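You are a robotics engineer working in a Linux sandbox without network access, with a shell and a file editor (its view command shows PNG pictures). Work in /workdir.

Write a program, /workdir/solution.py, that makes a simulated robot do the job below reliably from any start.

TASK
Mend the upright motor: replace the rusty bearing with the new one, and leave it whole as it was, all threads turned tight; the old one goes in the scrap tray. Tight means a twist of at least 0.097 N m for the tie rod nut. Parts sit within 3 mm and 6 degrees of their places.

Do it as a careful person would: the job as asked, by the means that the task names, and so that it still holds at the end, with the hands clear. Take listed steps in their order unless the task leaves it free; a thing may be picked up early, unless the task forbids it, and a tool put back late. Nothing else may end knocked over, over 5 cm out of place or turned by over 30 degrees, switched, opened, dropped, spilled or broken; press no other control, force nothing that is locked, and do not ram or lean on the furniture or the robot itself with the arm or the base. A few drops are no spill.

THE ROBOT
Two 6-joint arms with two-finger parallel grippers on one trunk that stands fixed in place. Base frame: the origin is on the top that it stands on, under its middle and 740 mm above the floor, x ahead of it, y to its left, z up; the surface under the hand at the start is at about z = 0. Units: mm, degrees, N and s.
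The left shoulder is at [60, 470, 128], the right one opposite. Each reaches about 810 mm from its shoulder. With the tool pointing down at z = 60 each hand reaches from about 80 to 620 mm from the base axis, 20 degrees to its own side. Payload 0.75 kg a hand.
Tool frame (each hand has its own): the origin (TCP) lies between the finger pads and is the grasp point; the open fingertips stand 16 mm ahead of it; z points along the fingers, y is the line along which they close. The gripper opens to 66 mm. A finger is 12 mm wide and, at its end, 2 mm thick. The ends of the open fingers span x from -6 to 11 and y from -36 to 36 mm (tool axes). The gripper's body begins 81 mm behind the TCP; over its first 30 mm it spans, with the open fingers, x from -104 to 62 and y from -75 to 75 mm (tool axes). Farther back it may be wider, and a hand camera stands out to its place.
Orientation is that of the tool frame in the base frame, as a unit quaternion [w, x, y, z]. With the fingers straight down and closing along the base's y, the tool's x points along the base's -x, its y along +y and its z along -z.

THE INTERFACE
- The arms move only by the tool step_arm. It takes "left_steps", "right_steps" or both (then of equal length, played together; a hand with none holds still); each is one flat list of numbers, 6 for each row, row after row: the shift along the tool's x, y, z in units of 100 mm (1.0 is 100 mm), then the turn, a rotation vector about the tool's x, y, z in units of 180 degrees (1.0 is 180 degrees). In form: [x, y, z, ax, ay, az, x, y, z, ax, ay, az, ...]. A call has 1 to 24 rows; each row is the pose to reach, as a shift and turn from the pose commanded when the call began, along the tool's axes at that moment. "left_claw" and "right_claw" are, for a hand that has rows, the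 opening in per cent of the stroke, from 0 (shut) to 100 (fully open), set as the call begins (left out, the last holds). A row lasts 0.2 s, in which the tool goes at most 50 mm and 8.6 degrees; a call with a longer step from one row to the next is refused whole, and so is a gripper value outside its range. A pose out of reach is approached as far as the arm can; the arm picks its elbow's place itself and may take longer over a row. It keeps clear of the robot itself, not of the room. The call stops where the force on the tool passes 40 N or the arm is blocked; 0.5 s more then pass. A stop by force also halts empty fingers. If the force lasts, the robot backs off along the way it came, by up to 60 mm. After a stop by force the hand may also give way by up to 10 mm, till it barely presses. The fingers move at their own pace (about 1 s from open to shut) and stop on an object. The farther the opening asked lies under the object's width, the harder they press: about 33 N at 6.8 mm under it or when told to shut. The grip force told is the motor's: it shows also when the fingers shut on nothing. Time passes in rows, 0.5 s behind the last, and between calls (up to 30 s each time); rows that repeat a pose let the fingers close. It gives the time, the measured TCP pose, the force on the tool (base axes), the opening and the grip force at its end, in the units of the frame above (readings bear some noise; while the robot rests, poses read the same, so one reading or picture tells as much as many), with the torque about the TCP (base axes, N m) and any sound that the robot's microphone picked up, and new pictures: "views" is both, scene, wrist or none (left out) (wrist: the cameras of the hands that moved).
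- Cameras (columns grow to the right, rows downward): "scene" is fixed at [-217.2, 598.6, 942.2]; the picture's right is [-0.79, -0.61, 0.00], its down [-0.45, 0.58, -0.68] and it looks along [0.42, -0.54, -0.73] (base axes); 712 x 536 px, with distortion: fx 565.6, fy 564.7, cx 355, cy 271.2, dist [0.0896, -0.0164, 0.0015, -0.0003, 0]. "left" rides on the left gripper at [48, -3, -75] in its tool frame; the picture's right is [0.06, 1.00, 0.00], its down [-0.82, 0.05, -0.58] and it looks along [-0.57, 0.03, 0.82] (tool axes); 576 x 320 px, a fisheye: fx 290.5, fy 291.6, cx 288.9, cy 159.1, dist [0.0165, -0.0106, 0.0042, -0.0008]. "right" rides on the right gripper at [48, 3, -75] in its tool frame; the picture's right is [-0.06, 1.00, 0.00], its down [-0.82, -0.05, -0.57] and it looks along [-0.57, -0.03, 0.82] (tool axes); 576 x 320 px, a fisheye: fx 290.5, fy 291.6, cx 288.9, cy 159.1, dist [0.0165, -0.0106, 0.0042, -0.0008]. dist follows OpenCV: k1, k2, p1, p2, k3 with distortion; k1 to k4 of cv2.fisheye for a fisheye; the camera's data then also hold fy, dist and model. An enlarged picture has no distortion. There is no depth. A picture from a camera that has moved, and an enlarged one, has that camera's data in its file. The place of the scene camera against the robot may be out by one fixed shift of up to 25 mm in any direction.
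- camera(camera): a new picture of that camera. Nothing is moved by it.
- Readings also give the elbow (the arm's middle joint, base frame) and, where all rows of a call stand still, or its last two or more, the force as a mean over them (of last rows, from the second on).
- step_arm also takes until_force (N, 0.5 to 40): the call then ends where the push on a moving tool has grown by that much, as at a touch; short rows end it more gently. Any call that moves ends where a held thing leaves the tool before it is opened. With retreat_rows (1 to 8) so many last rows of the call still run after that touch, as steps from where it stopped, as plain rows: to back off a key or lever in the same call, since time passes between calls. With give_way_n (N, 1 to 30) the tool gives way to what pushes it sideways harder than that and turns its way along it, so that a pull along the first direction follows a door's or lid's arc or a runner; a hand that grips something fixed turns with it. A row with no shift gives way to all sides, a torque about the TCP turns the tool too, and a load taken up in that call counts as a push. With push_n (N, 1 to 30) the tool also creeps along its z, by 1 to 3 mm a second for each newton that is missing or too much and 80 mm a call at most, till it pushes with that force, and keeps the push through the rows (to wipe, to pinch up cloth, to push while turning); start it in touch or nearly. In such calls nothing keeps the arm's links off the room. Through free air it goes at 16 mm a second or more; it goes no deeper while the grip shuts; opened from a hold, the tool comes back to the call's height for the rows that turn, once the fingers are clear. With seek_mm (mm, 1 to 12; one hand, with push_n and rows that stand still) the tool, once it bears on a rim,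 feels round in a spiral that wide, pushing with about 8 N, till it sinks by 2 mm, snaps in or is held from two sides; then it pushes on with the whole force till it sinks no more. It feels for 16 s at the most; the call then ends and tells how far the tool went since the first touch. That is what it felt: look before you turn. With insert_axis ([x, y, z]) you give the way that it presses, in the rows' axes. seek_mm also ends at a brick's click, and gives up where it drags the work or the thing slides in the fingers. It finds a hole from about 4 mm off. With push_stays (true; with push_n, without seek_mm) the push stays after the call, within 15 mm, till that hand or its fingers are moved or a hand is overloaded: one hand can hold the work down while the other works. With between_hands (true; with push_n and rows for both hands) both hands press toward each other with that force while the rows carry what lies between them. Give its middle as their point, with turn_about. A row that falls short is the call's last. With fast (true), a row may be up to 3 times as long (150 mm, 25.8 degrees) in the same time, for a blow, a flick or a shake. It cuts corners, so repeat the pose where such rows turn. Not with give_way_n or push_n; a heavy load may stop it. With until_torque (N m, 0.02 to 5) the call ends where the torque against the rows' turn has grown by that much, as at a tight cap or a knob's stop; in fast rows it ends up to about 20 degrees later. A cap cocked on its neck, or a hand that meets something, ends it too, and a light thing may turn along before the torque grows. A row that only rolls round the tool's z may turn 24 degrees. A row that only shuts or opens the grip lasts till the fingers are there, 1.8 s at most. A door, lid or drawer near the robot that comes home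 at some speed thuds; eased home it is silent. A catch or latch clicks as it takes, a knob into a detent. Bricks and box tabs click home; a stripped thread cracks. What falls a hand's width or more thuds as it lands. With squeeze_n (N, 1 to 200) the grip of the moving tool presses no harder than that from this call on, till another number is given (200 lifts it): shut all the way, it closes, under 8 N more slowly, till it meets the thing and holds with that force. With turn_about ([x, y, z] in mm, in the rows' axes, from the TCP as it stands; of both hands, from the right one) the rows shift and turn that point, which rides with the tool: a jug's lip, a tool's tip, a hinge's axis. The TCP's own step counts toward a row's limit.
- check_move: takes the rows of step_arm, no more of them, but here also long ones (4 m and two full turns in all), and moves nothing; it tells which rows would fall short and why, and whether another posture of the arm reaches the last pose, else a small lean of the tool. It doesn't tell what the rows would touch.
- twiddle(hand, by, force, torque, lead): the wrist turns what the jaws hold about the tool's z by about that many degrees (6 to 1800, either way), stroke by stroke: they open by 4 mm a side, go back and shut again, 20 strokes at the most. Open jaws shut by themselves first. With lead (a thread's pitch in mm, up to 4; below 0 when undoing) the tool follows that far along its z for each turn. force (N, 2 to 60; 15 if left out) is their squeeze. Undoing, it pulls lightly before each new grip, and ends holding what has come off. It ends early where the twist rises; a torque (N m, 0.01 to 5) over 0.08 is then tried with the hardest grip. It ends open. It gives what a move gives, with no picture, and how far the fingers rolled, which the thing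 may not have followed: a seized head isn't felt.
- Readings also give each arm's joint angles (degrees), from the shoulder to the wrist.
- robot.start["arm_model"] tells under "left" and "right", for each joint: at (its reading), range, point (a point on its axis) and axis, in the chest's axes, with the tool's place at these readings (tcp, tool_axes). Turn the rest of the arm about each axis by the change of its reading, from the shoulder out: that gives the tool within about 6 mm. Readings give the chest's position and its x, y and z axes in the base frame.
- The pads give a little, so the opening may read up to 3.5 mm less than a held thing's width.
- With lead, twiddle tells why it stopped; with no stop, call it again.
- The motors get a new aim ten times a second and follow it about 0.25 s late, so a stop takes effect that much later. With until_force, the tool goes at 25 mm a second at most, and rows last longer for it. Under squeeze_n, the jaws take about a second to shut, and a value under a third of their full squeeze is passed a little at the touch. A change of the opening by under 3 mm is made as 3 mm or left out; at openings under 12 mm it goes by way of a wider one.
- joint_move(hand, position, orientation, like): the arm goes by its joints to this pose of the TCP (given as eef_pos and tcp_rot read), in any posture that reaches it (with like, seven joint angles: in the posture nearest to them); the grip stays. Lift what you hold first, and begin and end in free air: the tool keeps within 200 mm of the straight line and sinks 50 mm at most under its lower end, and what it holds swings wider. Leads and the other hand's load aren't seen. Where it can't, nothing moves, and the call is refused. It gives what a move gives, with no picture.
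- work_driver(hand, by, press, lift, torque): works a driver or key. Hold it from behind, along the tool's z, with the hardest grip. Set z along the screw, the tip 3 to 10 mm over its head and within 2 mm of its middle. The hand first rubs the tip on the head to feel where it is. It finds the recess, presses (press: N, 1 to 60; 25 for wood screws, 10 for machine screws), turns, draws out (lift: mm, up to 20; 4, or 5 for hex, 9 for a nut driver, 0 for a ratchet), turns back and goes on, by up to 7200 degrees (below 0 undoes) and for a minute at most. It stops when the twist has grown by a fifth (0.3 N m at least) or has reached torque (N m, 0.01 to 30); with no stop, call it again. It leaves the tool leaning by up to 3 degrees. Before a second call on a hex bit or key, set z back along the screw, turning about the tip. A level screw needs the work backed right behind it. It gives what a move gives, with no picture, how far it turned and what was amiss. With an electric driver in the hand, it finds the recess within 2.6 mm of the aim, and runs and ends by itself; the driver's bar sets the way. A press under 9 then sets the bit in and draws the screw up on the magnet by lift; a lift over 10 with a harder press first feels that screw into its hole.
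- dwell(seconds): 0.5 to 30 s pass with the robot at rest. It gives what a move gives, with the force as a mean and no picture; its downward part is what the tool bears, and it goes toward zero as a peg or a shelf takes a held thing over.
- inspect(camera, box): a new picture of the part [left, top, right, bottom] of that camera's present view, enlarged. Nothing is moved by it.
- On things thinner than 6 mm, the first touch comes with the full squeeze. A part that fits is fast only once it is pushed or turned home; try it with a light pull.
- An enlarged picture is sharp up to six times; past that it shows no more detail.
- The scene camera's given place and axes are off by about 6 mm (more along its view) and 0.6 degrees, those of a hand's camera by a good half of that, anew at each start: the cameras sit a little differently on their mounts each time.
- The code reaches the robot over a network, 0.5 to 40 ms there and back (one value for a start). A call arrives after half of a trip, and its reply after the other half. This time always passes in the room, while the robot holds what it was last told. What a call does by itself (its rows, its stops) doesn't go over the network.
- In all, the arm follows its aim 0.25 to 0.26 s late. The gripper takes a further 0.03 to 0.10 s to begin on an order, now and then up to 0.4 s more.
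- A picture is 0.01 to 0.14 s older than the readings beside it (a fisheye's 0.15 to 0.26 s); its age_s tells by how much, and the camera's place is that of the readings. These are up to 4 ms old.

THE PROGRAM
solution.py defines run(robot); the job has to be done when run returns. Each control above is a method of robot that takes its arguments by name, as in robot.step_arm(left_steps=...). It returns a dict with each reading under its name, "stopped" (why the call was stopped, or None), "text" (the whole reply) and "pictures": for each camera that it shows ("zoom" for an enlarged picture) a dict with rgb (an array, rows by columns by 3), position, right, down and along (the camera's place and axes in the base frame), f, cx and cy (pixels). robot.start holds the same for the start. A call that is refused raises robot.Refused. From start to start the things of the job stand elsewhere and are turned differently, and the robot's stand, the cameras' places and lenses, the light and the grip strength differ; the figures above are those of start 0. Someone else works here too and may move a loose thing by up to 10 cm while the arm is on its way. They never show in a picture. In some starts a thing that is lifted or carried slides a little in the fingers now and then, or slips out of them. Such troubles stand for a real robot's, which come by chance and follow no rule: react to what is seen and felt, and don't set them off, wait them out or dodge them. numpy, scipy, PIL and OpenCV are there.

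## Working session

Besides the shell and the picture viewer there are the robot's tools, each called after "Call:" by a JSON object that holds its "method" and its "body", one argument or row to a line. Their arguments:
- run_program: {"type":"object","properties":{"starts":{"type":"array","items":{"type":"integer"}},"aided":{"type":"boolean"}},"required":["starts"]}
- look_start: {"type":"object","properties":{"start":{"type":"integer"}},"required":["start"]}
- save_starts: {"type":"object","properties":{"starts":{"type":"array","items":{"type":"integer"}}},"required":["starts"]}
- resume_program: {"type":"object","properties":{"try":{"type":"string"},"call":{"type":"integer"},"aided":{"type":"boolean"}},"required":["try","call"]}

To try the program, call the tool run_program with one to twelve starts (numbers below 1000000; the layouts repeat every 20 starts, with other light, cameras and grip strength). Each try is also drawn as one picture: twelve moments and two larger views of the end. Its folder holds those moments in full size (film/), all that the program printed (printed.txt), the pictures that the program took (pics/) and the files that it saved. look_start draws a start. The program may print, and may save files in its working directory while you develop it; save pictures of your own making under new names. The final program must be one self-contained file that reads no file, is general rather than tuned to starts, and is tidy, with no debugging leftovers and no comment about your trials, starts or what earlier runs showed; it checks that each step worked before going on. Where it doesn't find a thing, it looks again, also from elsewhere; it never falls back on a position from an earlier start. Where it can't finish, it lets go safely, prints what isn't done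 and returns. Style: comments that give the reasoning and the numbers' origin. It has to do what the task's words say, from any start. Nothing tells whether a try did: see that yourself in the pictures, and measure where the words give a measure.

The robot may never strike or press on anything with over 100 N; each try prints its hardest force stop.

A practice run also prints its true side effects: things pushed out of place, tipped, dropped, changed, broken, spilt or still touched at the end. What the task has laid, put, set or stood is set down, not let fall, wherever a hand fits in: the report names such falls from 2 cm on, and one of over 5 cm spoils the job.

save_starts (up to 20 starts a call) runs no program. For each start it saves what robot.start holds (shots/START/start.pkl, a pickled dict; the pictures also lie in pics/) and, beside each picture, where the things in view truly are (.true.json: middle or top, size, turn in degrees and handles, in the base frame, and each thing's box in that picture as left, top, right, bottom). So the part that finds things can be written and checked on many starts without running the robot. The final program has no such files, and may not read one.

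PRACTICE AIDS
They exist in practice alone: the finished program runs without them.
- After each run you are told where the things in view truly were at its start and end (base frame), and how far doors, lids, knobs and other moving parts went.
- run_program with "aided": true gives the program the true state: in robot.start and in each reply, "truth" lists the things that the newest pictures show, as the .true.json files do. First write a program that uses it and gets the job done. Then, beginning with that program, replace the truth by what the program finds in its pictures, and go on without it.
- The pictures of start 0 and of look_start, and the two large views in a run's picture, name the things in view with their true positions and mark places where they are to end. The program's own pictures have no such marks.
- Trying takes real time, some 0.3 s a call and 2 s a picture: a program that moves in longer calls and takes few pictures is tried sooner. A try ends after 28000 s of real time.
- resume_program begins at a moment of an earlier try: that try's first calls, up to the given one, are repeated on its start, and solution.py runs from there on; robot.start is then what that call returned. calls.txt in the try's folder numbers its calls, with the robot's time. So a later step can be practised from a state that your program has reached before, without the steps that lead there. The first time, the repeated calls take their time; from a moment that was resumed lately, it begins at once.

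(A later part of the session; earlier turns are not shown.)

```bash
cd /workdir; f(){ grep -v "   TRUE" runs/036_start$1/log.txt; }; f 31 | sed -n '/TROUBLE the rusty bearing is nowhere/,/STEP 8/p' | grep -E "match_found|check|search|spot ->|grasp|hold" | cut -c1-220 | tail -22; echo; f 41 | grep -B12 "TROUBLE the left arm is at the end" | cut -c1-250; echo; f 49 | grep -B22 "TROUBLE the right arm was stopped: stopped in row 5" | cut -c1-250
```

```text
   match_found(., [ 235.2 -139.7    0. ]) -> fit(0.07/15 <[ 234.2 -144.6    0.8] y-0.0 t0.6> d[-1.  -4.8  0.8 -0.6 -0.1 -0. ]) rusty bearing v138 (0c 0.7s)
   match_found(., [ 0.7 68.2  0. ]) -> fit(0.20/15 <[  1.5  63.6 -11.7] y4.3 t48.1> d[ -1.7  -3.6 -13.2 -11.1 -31.   -0. ]) rusty bearing v139 (0c 0.7s)
   match_found(., [225.1 330.6   0. ]) -> fit(0.19/44 <[223.9 331.6   4.9] y-0.1 t22.2> d[-1.   1.2  4.8 -2.1  2.5 -0. ]) rusty bearing v141 (0c 0.7s)
   match_found(., [449.5 315.4   0. ]) -> fit(0.33/32 <[448.6 316.2   7.3] y-5.2 t37.7> d[ -1.9   3.2   6.4 -27.7 -11.9   0. ]) rusty bearing v142 (0c 0.7s)
   match_found(., [464.7 226.7   0. ]) -> fit(0.42/39 <[463.7 222.  -10.4] y-1.5 t39.7> d[ -0.2  -3.1 -11.4 -18.5  10.   -0. ]) rusty bearing v143 (0c 0.8s)
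   match_found(., [500.2 463.7   0. ]) -> fit(0.30/39 <[499.9 464.1   6.6] y-0.7 t31.6> d[ 0.8  0.3  6.1  1.4 13.1 -0. ]) rusty bearing v144 (0c 0.8s)
   match_found(., [203.   2. 140.]) -> fit(0.13/35 <[202.6  -2.9 130.5] y-0.8 t31.3> d[ 0.5 -4.1 -9.9 -9.8 10.  -0. ]) rusty bearing v147 (0c 0.7s)
   match_found(., [208.6   5.1 140. ]) -> fit(0.14/37 <[198.    4.2 131.1] y2.6 t39.1> d[-8.9 -1.  -9.8  1.1 20.2  0. ]) rusty bearing v148 (0c 0.7s)
   match_found(., [ 159.2 -111.5  140. ]) -> fit(0.13/34 <[ 159.4 -112.2  144.4] y-0.2 t3.1> d[ 0.  -2.8  4.8 22.3 -2.1  0. ]) rusty bearing v149 (0c 0.8s)
   match_found(., [161.7  17.8 140. ]) -> fit(0.10/26 <[163.   18.3 139.2] y0.1 t22.7> d[ 0.6  0.6 -0.9 -1.2 -8.3  0. ]) rusty bearing v150 (0c 0.8s)
   match_found(., [203.   2. 122.]) -> fit(0.16/38 <[195.3  -1.9 118. ] y-0.0 t1.0> d[-7.7 -4.  -4.   0.7 -0.8 -0. ]) rusty bearing v152 (0c 0.8s)
   match_found(., [147.8  15.2 122. ]) -> fit(0.11/27 <[145.6  15.  118.8] y-0.0 t2.6> d[-2.4 -0.2 -3.2  0.4 -2.6 -0. ]) rusty bearing v153 (0c 0.7s)
   match_found(., [199.7   0.  122. ]) -> fit(0.16/38 <[195.4  -2.1 117.7] y0.0 t1.0> d[-4.4 -2.2 -4.3  0.7 -0.7 -0. ]) rusty bearing v154 (0c 0.8s)
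   match_found(., [147.8  -6.3 122. ]) -> fit(0.10/27 <[144.6  -6.7 116.9] y0.0 t20.1> d[-3.5 -0.3 -5.1 -0.4 -4.6 -0. ]) rusty bearing v155 (0c 0.8s)
   match_found(., [  -9.4 -364.1    0. ]) -> fit(0.50/26 <[ -11.1 -363.8    5.6] y-0.3 t27.4> d[ -2.6  -0.1   5.4   4.9 -11.8  -0. ]) rusty bearing v157 (0c 0.5s)
   match_found(., [405.1 362.3   0. ]) -> fit(0.16/38 <[408.4 354.9  15.5] y-1.8 t22.9> d[ 3.5 -7.4 15.4 -0.4  3.1 -0. ]) rusty bearing v158 (0c 0.7s)
   match_found(., [444.4 409.2   0. ]) -> fit(0.14/38 <[448.1 409.3  -2.6] y1.1 t16.6> d[ 3.   0.6 -2.5 -5.3 -8.  -0. ]) rusty bearing v159 (0c 0.7s)
   match_found(., [502.7 407.9   0. ]) -> fit(0.31/54 <[504.3 403.5   6.7] y-0.3 t38.0> d[ 3.3 -4.2  5.9 -3.6 20.2  0. ]) rusty bearing v160 (0c 0.8s)
   match_found(., [ 221.3 -190.4    0. ]) -> fit(0.36/39 <[ 212.8 -185.4   -9.8] y1.3 t43.3> d[ -7.6   3.2 -10.9  22.   10.9   0. ]) rusty bearing v162 (0c 0.7s)
   match_found(., [ 244.1 -180.3    0. ]) -> fit(0.34/32 <[ 221.8 -173.    -1. ] y3.3 t45.5> d[-21.1   5.4  -2.3  23.2  14.5   0. ]) rusty bearing v163 (0c 0.7s)
  < spot -> fit(0.34/32 <[ 221.8 -173.    -1. ] y3.3 t45.5> d[-21.1   5.4  -2.3  23.2  14.5   0. ])  (4c 1.6s)
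 < search -> [left, fit(0.34/32 <[ 221.8 -173.    -1. ] y3.3 t45.5> d[-21.1   5.4  -2.3  23.2  14.5   0. ])]  (51c 23.6s)

  check(left, end shield) -> True <[ 204.2 -100.1  124.9] y0.3 t0.0> fit(0.59/244 <[ 204.2 -100.1  124.9] y0.3 t0.1> d[-0.   0.  -0.1 -0.   0.1 -0. ]) v062 (3c 0.6s)
  fix(left) -> fit(0.58/241 <[ 204.  -100.3    0. ] y0.3 t0.1> d[ 0.2 -0.   0.  -0.   0.1 -0. ]) v063 trim[ 0.05 -0.06  0.05  0.07 -0.02  0.02] (2c 0.4s)
  settle(<[207.3 -94.7 154.3] y-119.7 t16.0>) -> True gap[ 0.27 -0.05 -1.02 -0.07  0.07  0.07] (1c 0.0s)
  > lift(left, end shield)  #299
   shift([ 0.   0.  40.1]) -> None q[ 70.6  47.4  23.   15.1  98.9 135.4] lag[ 0.12 -1.3  -0.35  0.52 -0.35 -0.06] F[-4. 14. -6.] w46.6 tip[ 205.4 -100.3  178.4] foot<[ 205.4 -101.3  162.9] y1.1 t0.3> (1c 0.0s)
   check_hold(left) -> None v064 0.59 held [-3.34 -0.12 30.72] [ -8.4 -14.6  59.6] d[-0.4  0.2  0.6  0.1 -0.1  0. ] q[ 70.6  47.5  22.9  15.1  98.9 135.4] lag[ 0.11 -1.35 -0.25  0.51 -0.39 -0.08] F[0] w46.6 tip[ 205.3 -100.4  178.5] foot<[ 205.  -101
 < grasp -> True  (13c 1.3s)
 > carry(left, [<[130. 180.   0.] y0.0 t0.0>..24], 30)  #302
   ! shift: the left arm is at the end of its reach
  ! travel: the left arm is at the end of its reach
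 ! carry: the left arm is at the end of its reach
! put_aside: the left arm is at the end of its reach
TROUBLE the left arm is at the end of its reach

   match_found(., [204.3 101.9 140. ]) -> fit(0.64/298 <[209.9 101.6 139.7] y6.4 t7.9> d[ 7.4  0.6 -0.5 -3.   7.3  6.6]) end shield v066 (0c 9.0s)
  < spot -> fit(0.64/298 <[209.9 101.6 139.7] y6.4 t7.9> d[ 7.4  0.6 -0.5 -3.   7.3  6.6])  (2c 9.1s)
 < search -> [right, fit(0.64/298 <[209.9 101.6 139.7] y6.4 t7.9> d[ 7.4  0.6 -0.5 -3.   7.3  6.6])]  (6c 9.6s)
> put_aside(end shield)  #297
 > free_spot(end shield, [209.9 101.6 139.7], [[0.07, left, <[ 3.   0.  29.5] y180.0 t0.0>], [2.59, right, <[10.8  0.  29.5] y-117.8 t24.0>]])  #297
   travel(right, <[ 185.4 -311.7  186.1] y-30.0 t15.0>) -> None q[ 67.1 -30.3 127.8 -14.5  83.8 -77.7] lag[-0.53  0.16 -0.13 -0.14 -0.14  0.19] F[-2.  1.  3.] w65.9 tip[ 186.5 -312.3  169.9] (1c 0.1s)
  bare(right, [  90. -260.    0.], 96.00) -> True v067 (3c 0.1s)
 < free_spot -> [<[  90. -260.    0.] y0.0 t0.0>..24]  (3c 1.7s)
 > grasp(end shield, right, <[218.6  96.2 167.3] y121.6 t34.1>)  #300
  travel(right, <[237.5  79.4 204.6] y121.6 t34.1>) -> None q[ 61.5  40.7  38.1  33.1  91.4 124.6] lag[-0.35  0.41 -2.71  0.62  0.62  0.84] F[ -7. -12.  -4.] w65.9 tip[229.1  82.8 194.7] (2c 0.1s)
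   fix(right) -> None FAILED fit(0.15/170 <[203.2 101.8   0.8] y-0.0 t0.5> d[ 2.4  2.   0.5 -0.2  0.5 -0.1])v068 trim[ 0.16  0.03 -0.02  0.01 -0.04  0.02] (2c 0.7s)
  check(right, end shield) -> True <[209.8 101.3 139.2] y6.5 t7.9> fit(0.59/271 <[209.8 101.3 139.2] y6.5 t7.9> d[-0.1 -0.3 -0.4  0.   0.   0.1]) v069 (3c 0.9s)
  settle(<[218.6  95.9 166.9] y121.7 t34.2>) -> True gap[-0.5   0.03  0.75 -0.26 -0.37 -0.4 ] (1c 0.0s)
  > lift(right, end shield)  #308
   shift([ 0.   0.  33.3]) -> None q[ 64.2  46.1  34.   32.5  90.8 127.2] lag[-0.27 -1.85 -2.16  1.39  1.    0.63] F[ -9. -13. -17.] w46.4 tip[212.1 103.8 162.9] foot<[209.7 102.7 149.4] y6.0 t8.9> (1c 0.0s)
   check_hold(right) -> None v070 0.56 held [-8.54 -0.05 26.99] [ 19.9 -35.5 -57.2] d[ 0.5 -0.1 -0.1 -5.1 -4.1  1. ] q[ 64.2  46.1  33.9  32.5  90.8 127.2] lag[-0.28 -1.87 -2.08  1.4   0.95  0.69] F[0] w46.4 tip[212.1 103.8 163.1] foot<[211.2 101.4 1
 < grasp -> True  (11c 1.2s)
 > carry(right, [<[  90. -260.    0.] y0.0 t0.0>..24], 30)  #311
   CALL 312 step_arm {} -> stopped in row 5 (right hand): the force on the tool passed its limit at 40 N (the readings are from after the stop); the commanded pose is now the measured one
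  ! travel: the right arm was stopped: stopped in row 5 (right hand): the force on the tool passed its limit at 40 N (the readings are from after the stop); the commanded pose is now the measured one
 ! carry: the right arm was stopped: stopped in row 5 (right hand): the force on the tool passed its limit at 40 N (the readings are from after the stop); the commanded pose is now the measured one
! put_aside: the right arm was stopped: stopped in row 5 (right hand): the force on the tool passed its limit at 40 N (the readings are from after the stop); the commanded pose is now the measured one
TROUBLE the right arm was stopped: stopped in row 5 (right hand): the force on the tool passed its limit at 40 N (the readings are from after the stop); the commanded pose is now the measured one
```

```bash
cd /workdir; ls; wc -l src/*; cat src/10_geometry.py src/20_shapes.py
```

```text
__pycache__
dev
pics
runs
shots
solution.py
src
src_031
src_035
src_036
start0
  114 src/10_geometry.py
  192 src/20_shapes.py
  217 src/30_vision.py
  319 src/40_arm.py
  406 src/50_bench.py
  648 src/60_job.py
 1896 total
from contextlib import suppress
from functools import lru_cache, partial
from itertools import product

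import cv2
import numpy as np
from scipy.optimize import least_squares
from scipy.spatial.transform import Rotation

X, Y, UP = np.eye(3)


class Trouble(Exception):
    """A step did not work and could not be put right."""


# ---------------------------------------------------------------- geometry

def turn(vector):
    """Rotation matrix of a rotation vector in degrees."""
    return Rotation.from_rotvec(vector, degrees=True).as_matrix()


def angles(matrix):
    """Rotation vector, in degrees, of a rotation matrix."""
    return Rotation.from_matrix(matrix).as_rotvec(degrees=True)


def norm(v):
    return np.linalg.norm(v, axis=-1)


def unit(v):
    return v / norm(v)[..., None]


def radial(degrees):
    a = np.radians(degrees)
    return np.stack([np.cos(a), np.sin(a), 0 * a], -1)


def beyond(value, limit):
    return max(0.0, value - limit)


def heading(v):
    return np.degrees(np.arctan2(v[1], v[0]))


def wrap(a, period=360):
    return (a + period / 2) % period - period / 2


def flat(p, z=0.0):
    return np.array([p[0], p[1], z], float)


def downward(yaw, lean=0.0):
    """Tool axes with the fingers down and the hand camera looking towards `yaw`.

    A positive lean swings the fingertips towards `yaw`, the wrist away from it.
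    """
    return turn(yaw * UP) @ np.diag([-1.0, 1.0, -1.0]) @ turn(-lean * Y)


class Pose:
    """A rigid frame: place p and axes R (as columns)."""

    def __init__(self, p=(0, 0, 0), R=np.eye(3)):
        self.p, self.R = np.array(p, float), np.array(R, float)

    def __matmul__(self, other):
        return Pose(self.at(other.p), self.R @ other.R)

    def at(self, points):
        return np.asarray(points, float) @ self.R.T + self.p

    def local(self, points):
        return (np.asarray(points, float) - self.p) @ self.R

    def inverse(self):
        return Pose(-self.p @ self.R, self.R.T)

    def moved(self, shift):
        return Pose(self.p + shift, self.R)

    def nudged(self, x, pivot):
        """Turned by x[3:] about the pivot, then shifted by x[:3]."""
        Q = turn(x[3:])
        return Pose(pivot + Q @ (self.p - pivot) + x[:3], Q @ self.R)

    def gap(self, other):
        """Shift and turn that lead from this pose to the other."""
        return np.r_[other.p - self.p, angles(other.R @ self.R.T)]

    @property
    def yaw(self):
        return heading(self.R[:, 0])

    @property
    def tilt(self):
        return np.degrees(np.arccos(min(1.0, abs(self.R[2, 2]))))


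def upright(p, yaw=0.0):
    return Pose(p, turn(yaw * UP))


def around(pose, turns):
    """A pose turned about its own axis by each of these angles."""
    return [Pose(pose.p, pose.R @ turn(yaw * UP)) for yaw in turns]


ANY_WAY = np.arange(0, 360, 15)


# ---------------------------------------------------------------- shapes

class Shape:
    """Points on the edges of a body, and the solids that can hide them.

    Each edge row holds a point, its tangent and the normals of the two faces that meet there.
    """

    def __init__(self, *parts):
        self.rows, self.sides, self.cylinders, self.boxes = (
            sum((getattr(part, name) for part in parts), [])
            for name in ("rows", "sides", "cylinders", "boxes"))

    def add(self, *fields):
        self.rows.append(np.stack(np.broadcast_arrays(*fields), 1).astype(float))

    def line(self, a, b, face1, face2, n):
        a, b = np.array(a, float), np.array(b, float)
        self.add(a + (b - a) * ((np.arange(n) + 0.5) / n)[:, None], unit(b - a), face1, face2)

    def lathe(self, profile, n, at=(0, 0), foot=0.0, arc=(0, 360)):
        """Circles at the corners of an (r, z) profile that runs up outside, then inward."""
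        profile = np.array(profile, float) + (0, foot)
        run = unit(np.diff(profile, axis=0))
        e = radial(arc[0] + (np.arange(n) + 0.5) * (arc[1] - arc[0]) / n)
        for i in range(1, len(profile) - 1):
            faces = [dz * e - dr * UP for dr, dz in run[i - 1:i + 1]]
            self.add(flat(at, profile[i, 1]) + profile[i, 0] * e, np.cross(UP, e), *faces)

    def seen_from(self, eye):
        """Points and tangents of the edges that an eye at this place can see."""
        rows = list(self.rows)
        for x, y, r, z0, z1, n in self.sides:  # outlines of round sides depend on the eye
            d = eye[:2] - (x, y)
            half = np.degrees(np.arccos(min(1, r / norm(d))))
            for e in radial(heading(d) + np.array([-half, half])):
                P = flat((x, y)) + r * e + np.linspace(z0, z1, n)[:, None] * UP
                rows.append(np.stack(np.broadcast_arrays(P, UP, eye - P, eye - P), 1))
        rows = np.concatenate(rows)
        to_eye = unit(eye - rows[:, 0])
        rows = rows[np.einsum("nfk,nk->nf", rows[:, 2:], to_eye).max(1) > 0.05]
        rows = rows[~self.hides(rows[:, 0], eye)]
        return rows[:, 0], rows[:, 1]

    def hides(self, P, eye):
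        """Whether the way from each point to the eye cuts through over 0.8 mm of a solid."""
        D = unit(eye - P)
        hidden = np.zeros(len(P), bool)

        def slab(o, d, low, high):
            d = np.where(np.abs(d) < 1e-9, 1e-9, d)
            return np.sort([(low - o) / d, (high - o) / d], axis=0)

        for x, y, r, z0, z1 in self.cylinders:
            o = P[:, :2] - (x, y)
            a, b = (D[:, :2] ** 2).sum(1) + 1e-9, (o * D[:, :2]).sum(1)
            h = np.sqrt(np.maximum(b * b - a * ((o * o).sum(1) - r * r), 0))
            t0, t1 = slab(P[:, 2], D[:, 2], z0, z1)
            hidden |= np.minimum(t1, (h - b) / a) > np.maximum(t0, (-h - b) / a).clip(0) + 0.8
        for yaw, low, high in self.boxes:
            Q = turn(yaw * UP)
            t0, t1 = slab(P @ Q, D @ Q, np.array(low), np.array(high))
            hidden |= t1.min(1) > t0.max(1).clip(0) + 0.8
        return hidden


# All dimensions (mm) are measured from enlarged pictures. A part's frame has its origin under
# its middle. The motor's has the tie rods on its y axis and the terminal box at -x.
RODS, ROD_TOP = (68.0, -68.0), 150.0
SHAFT_TOP, BEARING_SEAT = 148.0, 135.0
SHIELD_SEAT, NUT_SEAT = 125.0, 136.0
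PITCH = 1.25  # the nuts are M8
THREAD_START = NUT_SEAT + 6 * PITCH  # a nut is free after six turns, and rests here
TRAY_HALF, TRAY_FLOOR, TRAY_RIM = np.array([70.0, 50.0]), 4.0, 32.0
TIP = 16.0  # the fingertips stand this far ahead of the TCP


def housing_shape():
    s = Shape()
    for e in radial(np.arange(0, 360, 90.0)):
        t = np.cross(UP, e)
        for half, z, *faces in ((82.7, 9.6, UP, e + UP), (84, 8.3, e, e + UP), (84, 0, e, e)):
            s.line(half * e - 80 * t + z * UP, half * e + 80 * t + z * UP, *faces, 30)
        for half, z in ((73.1, 15.0), (52.1, 54.2)):  # bolts of the plate and of the flange
            at = ((e + t) * half)[:2]
            s.lathe([(4.8, z - 1), (4.8, z), (0, z)], 14, at)
            s.lathe([(6.6, z - 6), (6.6, z - 4.8), (0, z - 4.8)], 14, at)
            s.cylinders.append((*at, 4.8, z - 6, z - 0.5))
    s.lathe([(83, 40.1), (84, 40.1), (84, 47.2), (82.5, 48.7), (0, 48.7)], 140)
    s.cylinders += [(0, 0, 83.5, 40, 47.2), (0, 0, 55.7, 48, 122.3)]
    for yaw in range(5, 360, 10):  # cooling fins, left out at the rods and at the box
        if abs(yaw % 180 - 90) < 10 or abs(yaw - 180) < 20:
            continue
        e = radial(float(yaw))
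        t = np.cross(UP, e)
        s.boxes.append((yaw, (50, -1.2, 58), (63.1, 1.2, 118.8)))
        for side in (-1.2 * t, 1.2 * t):
            corner = 63.1 * e + side + 118.8 * UP
            s.line(63.1 * e + side + 58 * UP, corner, e, unit(side), 7)
            s.line(57 * e + side + 121.6 * UP, corner, UP + e / 2, unit(side), 3)
    s.boxes.append((0, (-88.7, -22.7, 62), (-40, 22.7, 111.5)))  # the terminal box
    for x, y, side in ((-89.2, -23.2, -1), (-85.2, 23.2, 1)):
        s.line((x, -22, 113), (x, 22, 113), side * X, UP, 16)
        s.line((-82, y, 112.1), (-60, y, 112.1), side * Y, UP, 10)
    for y in RODS:
        s.sides.append((0, y, 4, 54, 110, 10))
        s.lathe([(4, 147), (2.67, ROD_TOP), (0, ROD_TOP)], 12, (0, y))
        s.cylinders.append((0, y, 3.8, 50, 147))
        s.boxes.append((0, (-8.5, y - 9, 115), (8.5, y + 9, 124.7)))
    return s


def inside_shape():
    """What shows when the shield is off: the housing's rim, the rotor and the shaft."""
    s = Shape()
    s.lathe([(55.9, 120), (55.9, 124.8), (52, 124.8)], 100)
    s.lathe([(52, 125), (52, 127.4), (50.8, 129), (47, 128.8), (47, 120)], 100)
    s.lathe([(26.9, 110), (26.9, 122.6), (0, 122.6)], 70)
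    s.lathe([(10.1, 123), (10.1, BEARING_SEAT), (0, BEARING_SEAT)], 24)
    s.lathe([(7.5, 140), (7.5, 146.4), (6.05, SHAFT_TOP), (0, SHAFT_TOP)], 24)
    s.cylinders += [(0, 0, 9.8, 120, 134.6), (0, 0, 7.2, 120, 146.2)]
    s.sides += [(0, y, 4, 127, 146, 8) for y in RODS]
    return s


def shield_shape(foot=0.0):
    s = Shape()
    s.lathe([(56, 0), (56, 8.8), (54, 10.9), (0, 10.9)], 140, foot=foot)
    s.lathe([(23.5, 15), (23.5, 25.8), (21.5, 28), (0, 28)], 60, foot=foot)  # the hub
    s.cylinders += [(0, 0, r, foot, foot + z)
                    for r, z in ((55.7, 8.8), (53.7, 10.6), (23.2, 25.8), (21.2, 27.7))]
    s.sides += [(0, 0, 23.5, foot + 16, foot + 24, 4), (0, 0, 56, foot + 1, foot + 8, 3)]
    for e in radial(np.arange(0, 360, 60.0)):  # ribs
        for side in (-1.3 * np.cross(UP, e), 1.3 * np.cross(UP, e)):
            s.line(24 * e + side + (foot + 14.6) * UP, 49.7 * e + side + (foot + 11.4) * UP,
                   UP, unit(side), 10)
    for y in RODS:  # lugs
        out = np.sign(y) * 90
        s.lathe([(9.9, 0), (9.9, 10.5), (0, 10.5)], 24, (0, y), foot, (out - 110, out + 110))
        s.cylinders.append((0, y, 9.5, foot, foot + 10))
        s.boxes.append((out, (54, -7, foot), (68, 7, foot + 10.5)))
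    return s


def bearing_shape(foot=0.0):
    s = Shape()
    s.lathe([(16, 0), (17.5, 0.9), (17.5, 10.1), (16, 11)], 60, foot=foot)
    s.lathe([(16, 11), (14.8, 10.9), (10.4, 10.9), (8.4, 11), (7.5, 10)], 48, foot=foot)
    s.sides.append((0, 0, 17.5, foot + 2, foot + 9, 3))
    s.cylinders.append((0, 0, 17.2, foot + 0.5, foot + 10))
    return s


def nut_shape():
    """A hexagon nut with corners on its x axis and a chamfered top."""
    s = Shape()
    s.lathe([(7, 10), (6.35, 10.9), (4.95, 10.9), (4.2, 10.1)], 30)
    for yaw in range(0, 360, 60):
        a, face, b = radial(yaw + np.array([0.0, 30, 60]))
        s.line(7.5 * a, 7.5 * b, face, face, 8)
        s.line(7.5 * a + UP, 7.5 * a + 9 * UP, face, radial(yaw - 30.0), 6)
        for e in (a, b):  # seen from above, only the far corners of the top tell its turn
            s.line(7.5 * e + 9.3 * UP, 3 * e + 3.9 * face + 10.1 * UP, *[UP / 4 - face] * 2, 3)
    s.cylinders.append((0, 0, 6.3, 0, 10))
    return s


def tray_shape():
    s = Shape()
    for yaw in range(0, 360, 90):
        e, t = radial(yaw + np.array([0.0, 90]))
        out, half = TRAY_HALF if yaw % 180 == 0 else TRAY_HALF[::-1]
        for inset, z, *faces in ((0, 0, e, e), (0, TRAY_RIM, e, UP), (3, TRAY_RIM, UP, UP)):
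            middle = (out - inset) * e + z * UP
            s.line(middle - (half - 4) * t, middle + (half - 4) * t, *faces, 30)
        s.line(out * e + half * t, out * e + half * t + TRAY_RIM * UP, e, t, 8)
    return s


def finger_shape(width):
    """Outline of the two fingertips as the hand camera sees it, in the tool's frame."""
    s = Shape()
    for side in (-1, 1):
        def corner(x, y, z):
            return x, side * (width / 2 - 0.09 + y), z
        far, near, outer = corner(-1.58, 0, TIP), corner(8.45, 0, TIP), corner(8.45, 1.59, TIP)
        for a, b, n in ((far, near, 14), (near, outer, 2), (far, corner(-13.09, 3.22, -16), 24),
                        (outer, corner(14.62, 16.27, -16), 24)):
            s.line(a, b, -UP, -UP, n)
    return s
```

```bash
cd /workdir; cat src/30_vision.py
```

```text
# ---------------------------------------------------------------- vision

class View:
    """A picture with its camera's pose and lens."""

    def __init__(self, picture, scale=1.0):
        self.rgb = cv2.resize(picture["rgb"], None, fx=scale, fy=scale,
                              interpolation=cv2.INTER_AREA)
        axes = np.array([picture["right"], picture["down"], picture["along"]]).T
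        self.camera = Pose(picture["position"], Rotation.from_matrix(axes).as_matrix())
        self.f = scale * np.array([picture["f"], picture.get("fy", picture["f"])])
        self.middle = scale * (np.array([picture["cx"], picture["cy"]]) + 0.5) - 0.5
        self.model, self.dist = picture.get("model"), picture.get("dist")
        self.image = cv2.GaussianBlur(self.rgb.astype(np.float32), (0, 0), 0.7)
        self.size = np.array(self.rgb.shape[1::-1])
        self.free = np.ones(self.rgb.shape[:2], np.uint8)  # 0 where the hand covers the picture
        self._edge_maps = None

    def pixels(self, P):
        """Pixels of points given in the camera's frame."""
        xy = P[..., :2] / np.maximum(P[..., 2:], 1.0)
        r2, k = (xy ** 2).sum(-1, keepdims=True) + 1e-12, self.dist
        if self.model == "fisheye":
            t = np.arctan(np.sqrt(r2))
            xy = xy / np.sqrt(r2) * t * np.polyval([*k[::-1], 1], t * t)
        elif self.model == "radial":
            xy = (xy * np.polyval([k[4], k[1], k[0], 1], r2) + r2 * [k[3], k[2]]
                  + 2 * xy * (xy * [k[3], k[2]]).sum(-1, keepdims=True))
        return xy * self.f + self.middle

    def project(self, P):
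        return self.pixels(self.camera.local(P))

    def shows(self, uv):
        """Whether these pixels lie in the picture and are not covered by the hand."""
        i = np.clip(uv.round().astype(int), 0, self.size - 1)
        return ((uv > 3) & (uv < self.size - 4)).all(-1) & (self.free[i[..., 1], i[..., 0]] > 0)

    def cover(self, P, margin=3):
        """Marks the convex outline of these points (camera frame) as covered."""
        outline = cv2.convexHull(self.pixels(P).round().astype(np.int32))
        cv2.fillConvexPoly(self.free, outline, 0)
        cv2.polylines(self.free, [outline], True, 0, 2 * margin + 1)

    def colours(self, uv):
        uv = uv.astype(np.float32)
        return cv2.remap(self.image, uv[..., 0], uv[..., 1], cv2.INTER_LINEAR,
                         borderMode=cv2.BORDER_REPLICATE)

    def plan(self, z, xs, ys):
        """The level z as if seen from straight above, on a grid; and where the picture shows it."""
        uv = self.project(np.stack(np.broadcast_arrays(xs[None], ys[:, None], z), -1))
        shown = self.shows(uv)
        uv = uv.astype(np.float32)
        step = np.median(norm(np.diff(uv, axis=1))[shown[:, 1:]]) if shown[:, 1:].any() else 1.0
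        image = cv2.GaussianBlur(self.image, (0, 0), 0.4 * step)  # or a coarse grid would alias
        image = cv2.remap(image, uv[..., 0], uv[..., 1], cv2.INTER_LINEAR)
        return image, cv2.erode(shown.astype(np.uint8), np.ones((3, 3))) > 0

    def rings(self, z, radii, xs, ys):
        """How well (0 to 1) edges at height z form rings of these radii round each grid point.

        Slopes are squared as complex numbers, so that bright on dark counts like dark on bright.
        """
        image, shown = self.plan(z, xs, ys)
        gx, gy = (cv2.Sobel(image, cv2.CV_32F, *k, scale=0.125) for k in ((1, 0), (0, 1)))
        slopes = ((gx + 1j * gy) ** 2).sum(2)
        slopes *= shown / (np.abs(slopes) + 8.0 ** 2)
        radii = np.array(radii) / (xs[1] - xs[0])
        span = np.arange(-int(radii.max()) - 2, int(radii.max()) + 3)
        spokes = span[None] + 1j * span[:, None]
        ring = np.exp(-(np.abs(spokes)[..., None] - radii) ** 2).sum(2)
        kernel = ring / ring.sum() * np.exp(2j * np.angle(spokes))
        return sum(cv2.filter2D(part(slopes).astype(np.float32), -1, part(kernel),
                                borderType=cv2.BORDER_CONSTANT) for part in (np.real, np.imag))

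    def edges_across(self, uv, along, reach):
        """Steps in colour on short lines across the expected edges: offsets and strengths."""
        across = np.c_[-along[:, 1], along[:, 0]]
        steps = np.arange(-reach - 2, reach + 2.1, 0.5)
        line = uv[:, None] + steps[None, :, None] * across[:, None]
        a, b, c = (self.colours(line + d * along[:, None]) for d in (-1.5, 0, 1.5))
        mean = (a + b + c) / 3
        slope = norm(mean[:, 2:] - mean[:, :-2])
        left, g, right = slope[:, :-2], slope[:, 1:-1], slope[:, 2:]
        # A true edge peaks, stands above the grain and runs the expected way.
        peak = (g > left) & (g >= right) & (g > 3) & (g > norm(a - c)[:, 2:-2] / 2)
        offset = steps[2:-2] + 0.25 * (left - right) / np.minimum(left - 2 * g + right, -1e-6)
        return across, np.where(peak, offset, 0), np.where(peak, g / (g + 12), 0)

    def edge_maps(self):
        """Edge strength in 12 directions, less its local mean so that clutter gains nothing."""
        if self._edge_maps is None:
            gx, gy = (cv2.Sobel(self.image, cv2.CV_32F, *k, scale=0.25) for k in ((1, 0), (0, 1)))
            total = np.sqrt((gx ** 2 + gy ** 2).sum(2)) + 1e-3
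            self._edge_maps = []
            for c, s, _ in radial(np.arange(12) * 15.0).astype(np.float32):
                g = norm(gx * c + gy * s)
                e = g / (g + 20) * (g / total) ** 8
                self._edge_maps.append(cv2.GaussianBlur(e, (0, 0), 1.3)
                                       - cv2.GaussianBlur(e, (0, 0), 6))
        return np.array(self._edge_maps)


class Match:
    """Fits a shape's edges to a picture, by moving the shape from a guessed pose.

    `spread` holds the doubt in the guess: mm along x, y, z, then degrees about them at `pivot`.
    """

    def __init__(self, view, shape, pose, pivot, spread):
        self.view, self.shape, self.pose = view, shape, pose
        self.pivot, self.spread = np.array(pivot, float), np.maximum(spread, 1e-4)
        self.moved = np.zeros(6)
        self.score = self.support = 0.0

    def linearise(self):
        """Pixels and directions of the visible edge points, and how they shift with the pose."""
        view = self.view
        P, T = self.shape.seen_from(self.pose.local(view.camera.p))
        P, T = self.pose.at(P), T @ self.pose.R.T
        keep = view.shows(view.project(P))
        P, T = P[keep], T[keep]
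        uv = view.project(P)
        pushes = [X, Y, UP] + [np.cross(np.radians(e), P - self.pivot) for e in (X, Y, UP)]
        J = np.stack([view.project(P + 0.01 * d) - uv for d in pushes], -1) * 100
        return P, uv, unit(view.project(P + 0.1 * T) - uv), J

    def move(self, x):
        self.pose = self.pose.nudged(x, self.pivot)
        self.pivot = self.pivot + x[:3]
        self.moved += x

    def search(self, reach=60):
        """Coarse search: patches of the shape are scored for every shift, then poses are drawn."""
        P, uv, along, J = self.linearise()
        if len(P) < 24:
            return self
        maps = np.pad(self.view.edge_maps(), ((0, 0), (reach, reach), (reach, reach)))
        bins = np.round(np.degrees(np.arctan2(along[:, 0], -along[:, 1])) / 15).astype(int) % 12
        count, size = min(24, len(P) // 6), 2 * reach + 1
        cv2.setRNGSeed(0)
        patch = cv2.kmeans(P.astype(np.float32), count, None, (3, 10, 0.1), 1,
                           cv2.KMEANS_PP_CENTERS)[1].ravel()
        scores = np.zeros((count, size, size), np.float32)
        for (x, y), b, k in zip(uv.round().astype(int), bins, patch):
            scores[k] += maps[b, y:y + size, x:x + size]
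        J = np.array([J[patch == k].mean(0) for k in range(count)])
        stiffness = np.einsum("kij,kil->jl", J, J) / count
        rng = np.random.default_rng(0)
        draws = rng.normal(size=(40000, 6)) * self.spread
        for slack, keep, step in ((7, 400, 0.5), (5, 200, 0.3), (3, 100, 0.16), (1, 1, 0)):
            grown = np.array([cv2.dilate(s, np.ones((slack, slack))) for s in scores])
            at = np.clip(np.tensordot(draws, J, (1, 2)).round().astype(int) + reach, 0, size - 1)
            total = grown[np.arange(count), at[..., 1], at[..., 0]].sum(1)
            best = draws[np.argsort(-total)[:keep]]
            if step:  # the next draws wander mostly where the picture changes least
                doubt = stiffness / (0.4 * slack) ** 2 + np.diag((self.spread * step) ** -2.0)
                noise = rng.normal(size=(20000, 6)) @ np.linalg.cholesky(np.linalg.inv(doubt)).T
                draws = np.vstack([best, np.repeat(best, 20000 // keep, 0) + noise])
        self.move(best[0])
        return self

    def refine(self, widths=(4, 3, 2, 1.5, 1, 0.8)):
        """Robust least squares on the nearest edges, trusting ever nearer ones (px)."""
        for width in widths:
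            P, uv, along, J = self.linearise()
            if len(P) < 12:
                self.score = self.support = 0.0
                break
            across, offsets, strengths = self.view.edges_across(uv, along, 2 * width + 1.5)
            J, x, prior = (J * across[:, :, None]).sum(1), np.zeros(6), self.spread ** -2.0
            for _ in range(4):
                weights = strengths * np.exp(-0.5 * ((offsets - (J @ x)[:, None]) / width) ** 2)
                r, w = offsets[np.arange(len(P)), weights.argmax(1)], weights.max(1)
                x = np.linalg.solve(J.T @ (J * w[:, None]) + np.diag(prior),
                                    J.T @ (w * r) - prior * self.moved)
            self.move(x)
            self.score, self.support = w.mean(), w.sum()
        return self


GOOD = 0.3  # a match scores 0.35 to 0.7 on its thing, by the sharpness, and under 0.2 elsewhere


def track(view, shape, guess, pivot, spread):
    """The best match near a guess. Unless that is clearly right, a wider search has its say."""
    near = Match(view, shape, guess, pivot, spread).search().refine()
    if near.score > 1.25 * GOOD:
        return near
    wide = Match(view, shape, guess, pivot, 3 * spread).search(180).refine()
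    return wide if wide.score > 1.1 * near.score else near


class Eye:
    """A camera that gives its whole picture, or a close-up of a place."""

    def __init__(self, robot, name):
        self.robot, self.name = robot, name
        self.lens = View(robot.start["pictures"][name])
        self.camera = self.lens.camera

    def look(self, point=None, radius=np.inf):
        lens, local = self.lens, self.camera.local(UP if point is None else point)
        half = max(lens.f[0] * radius / norm(local), lens.size[0] / 12)  # sharp up to six times
        if 2 * half > lens.size[1]:
            picture = self.robot.camera(camera=self.name)["pictures"][self.name]
        else:
            middle = np.clip(lens.pixels(local), half, lens.size - half)
            box = [int(v) for v in (*(middle - half), *(middle + half))]
            picture = self.robot.inspect(camera=self.name, box=box)["pictures"]["zoom"]
        # Past 8 px a millimetre, edges only get softer and the shapes' small errors larger.
        view = View(picture, min(1.0, 8 * norm(local) / picture["f"]))
        view.camera = self.camera
        return view
```

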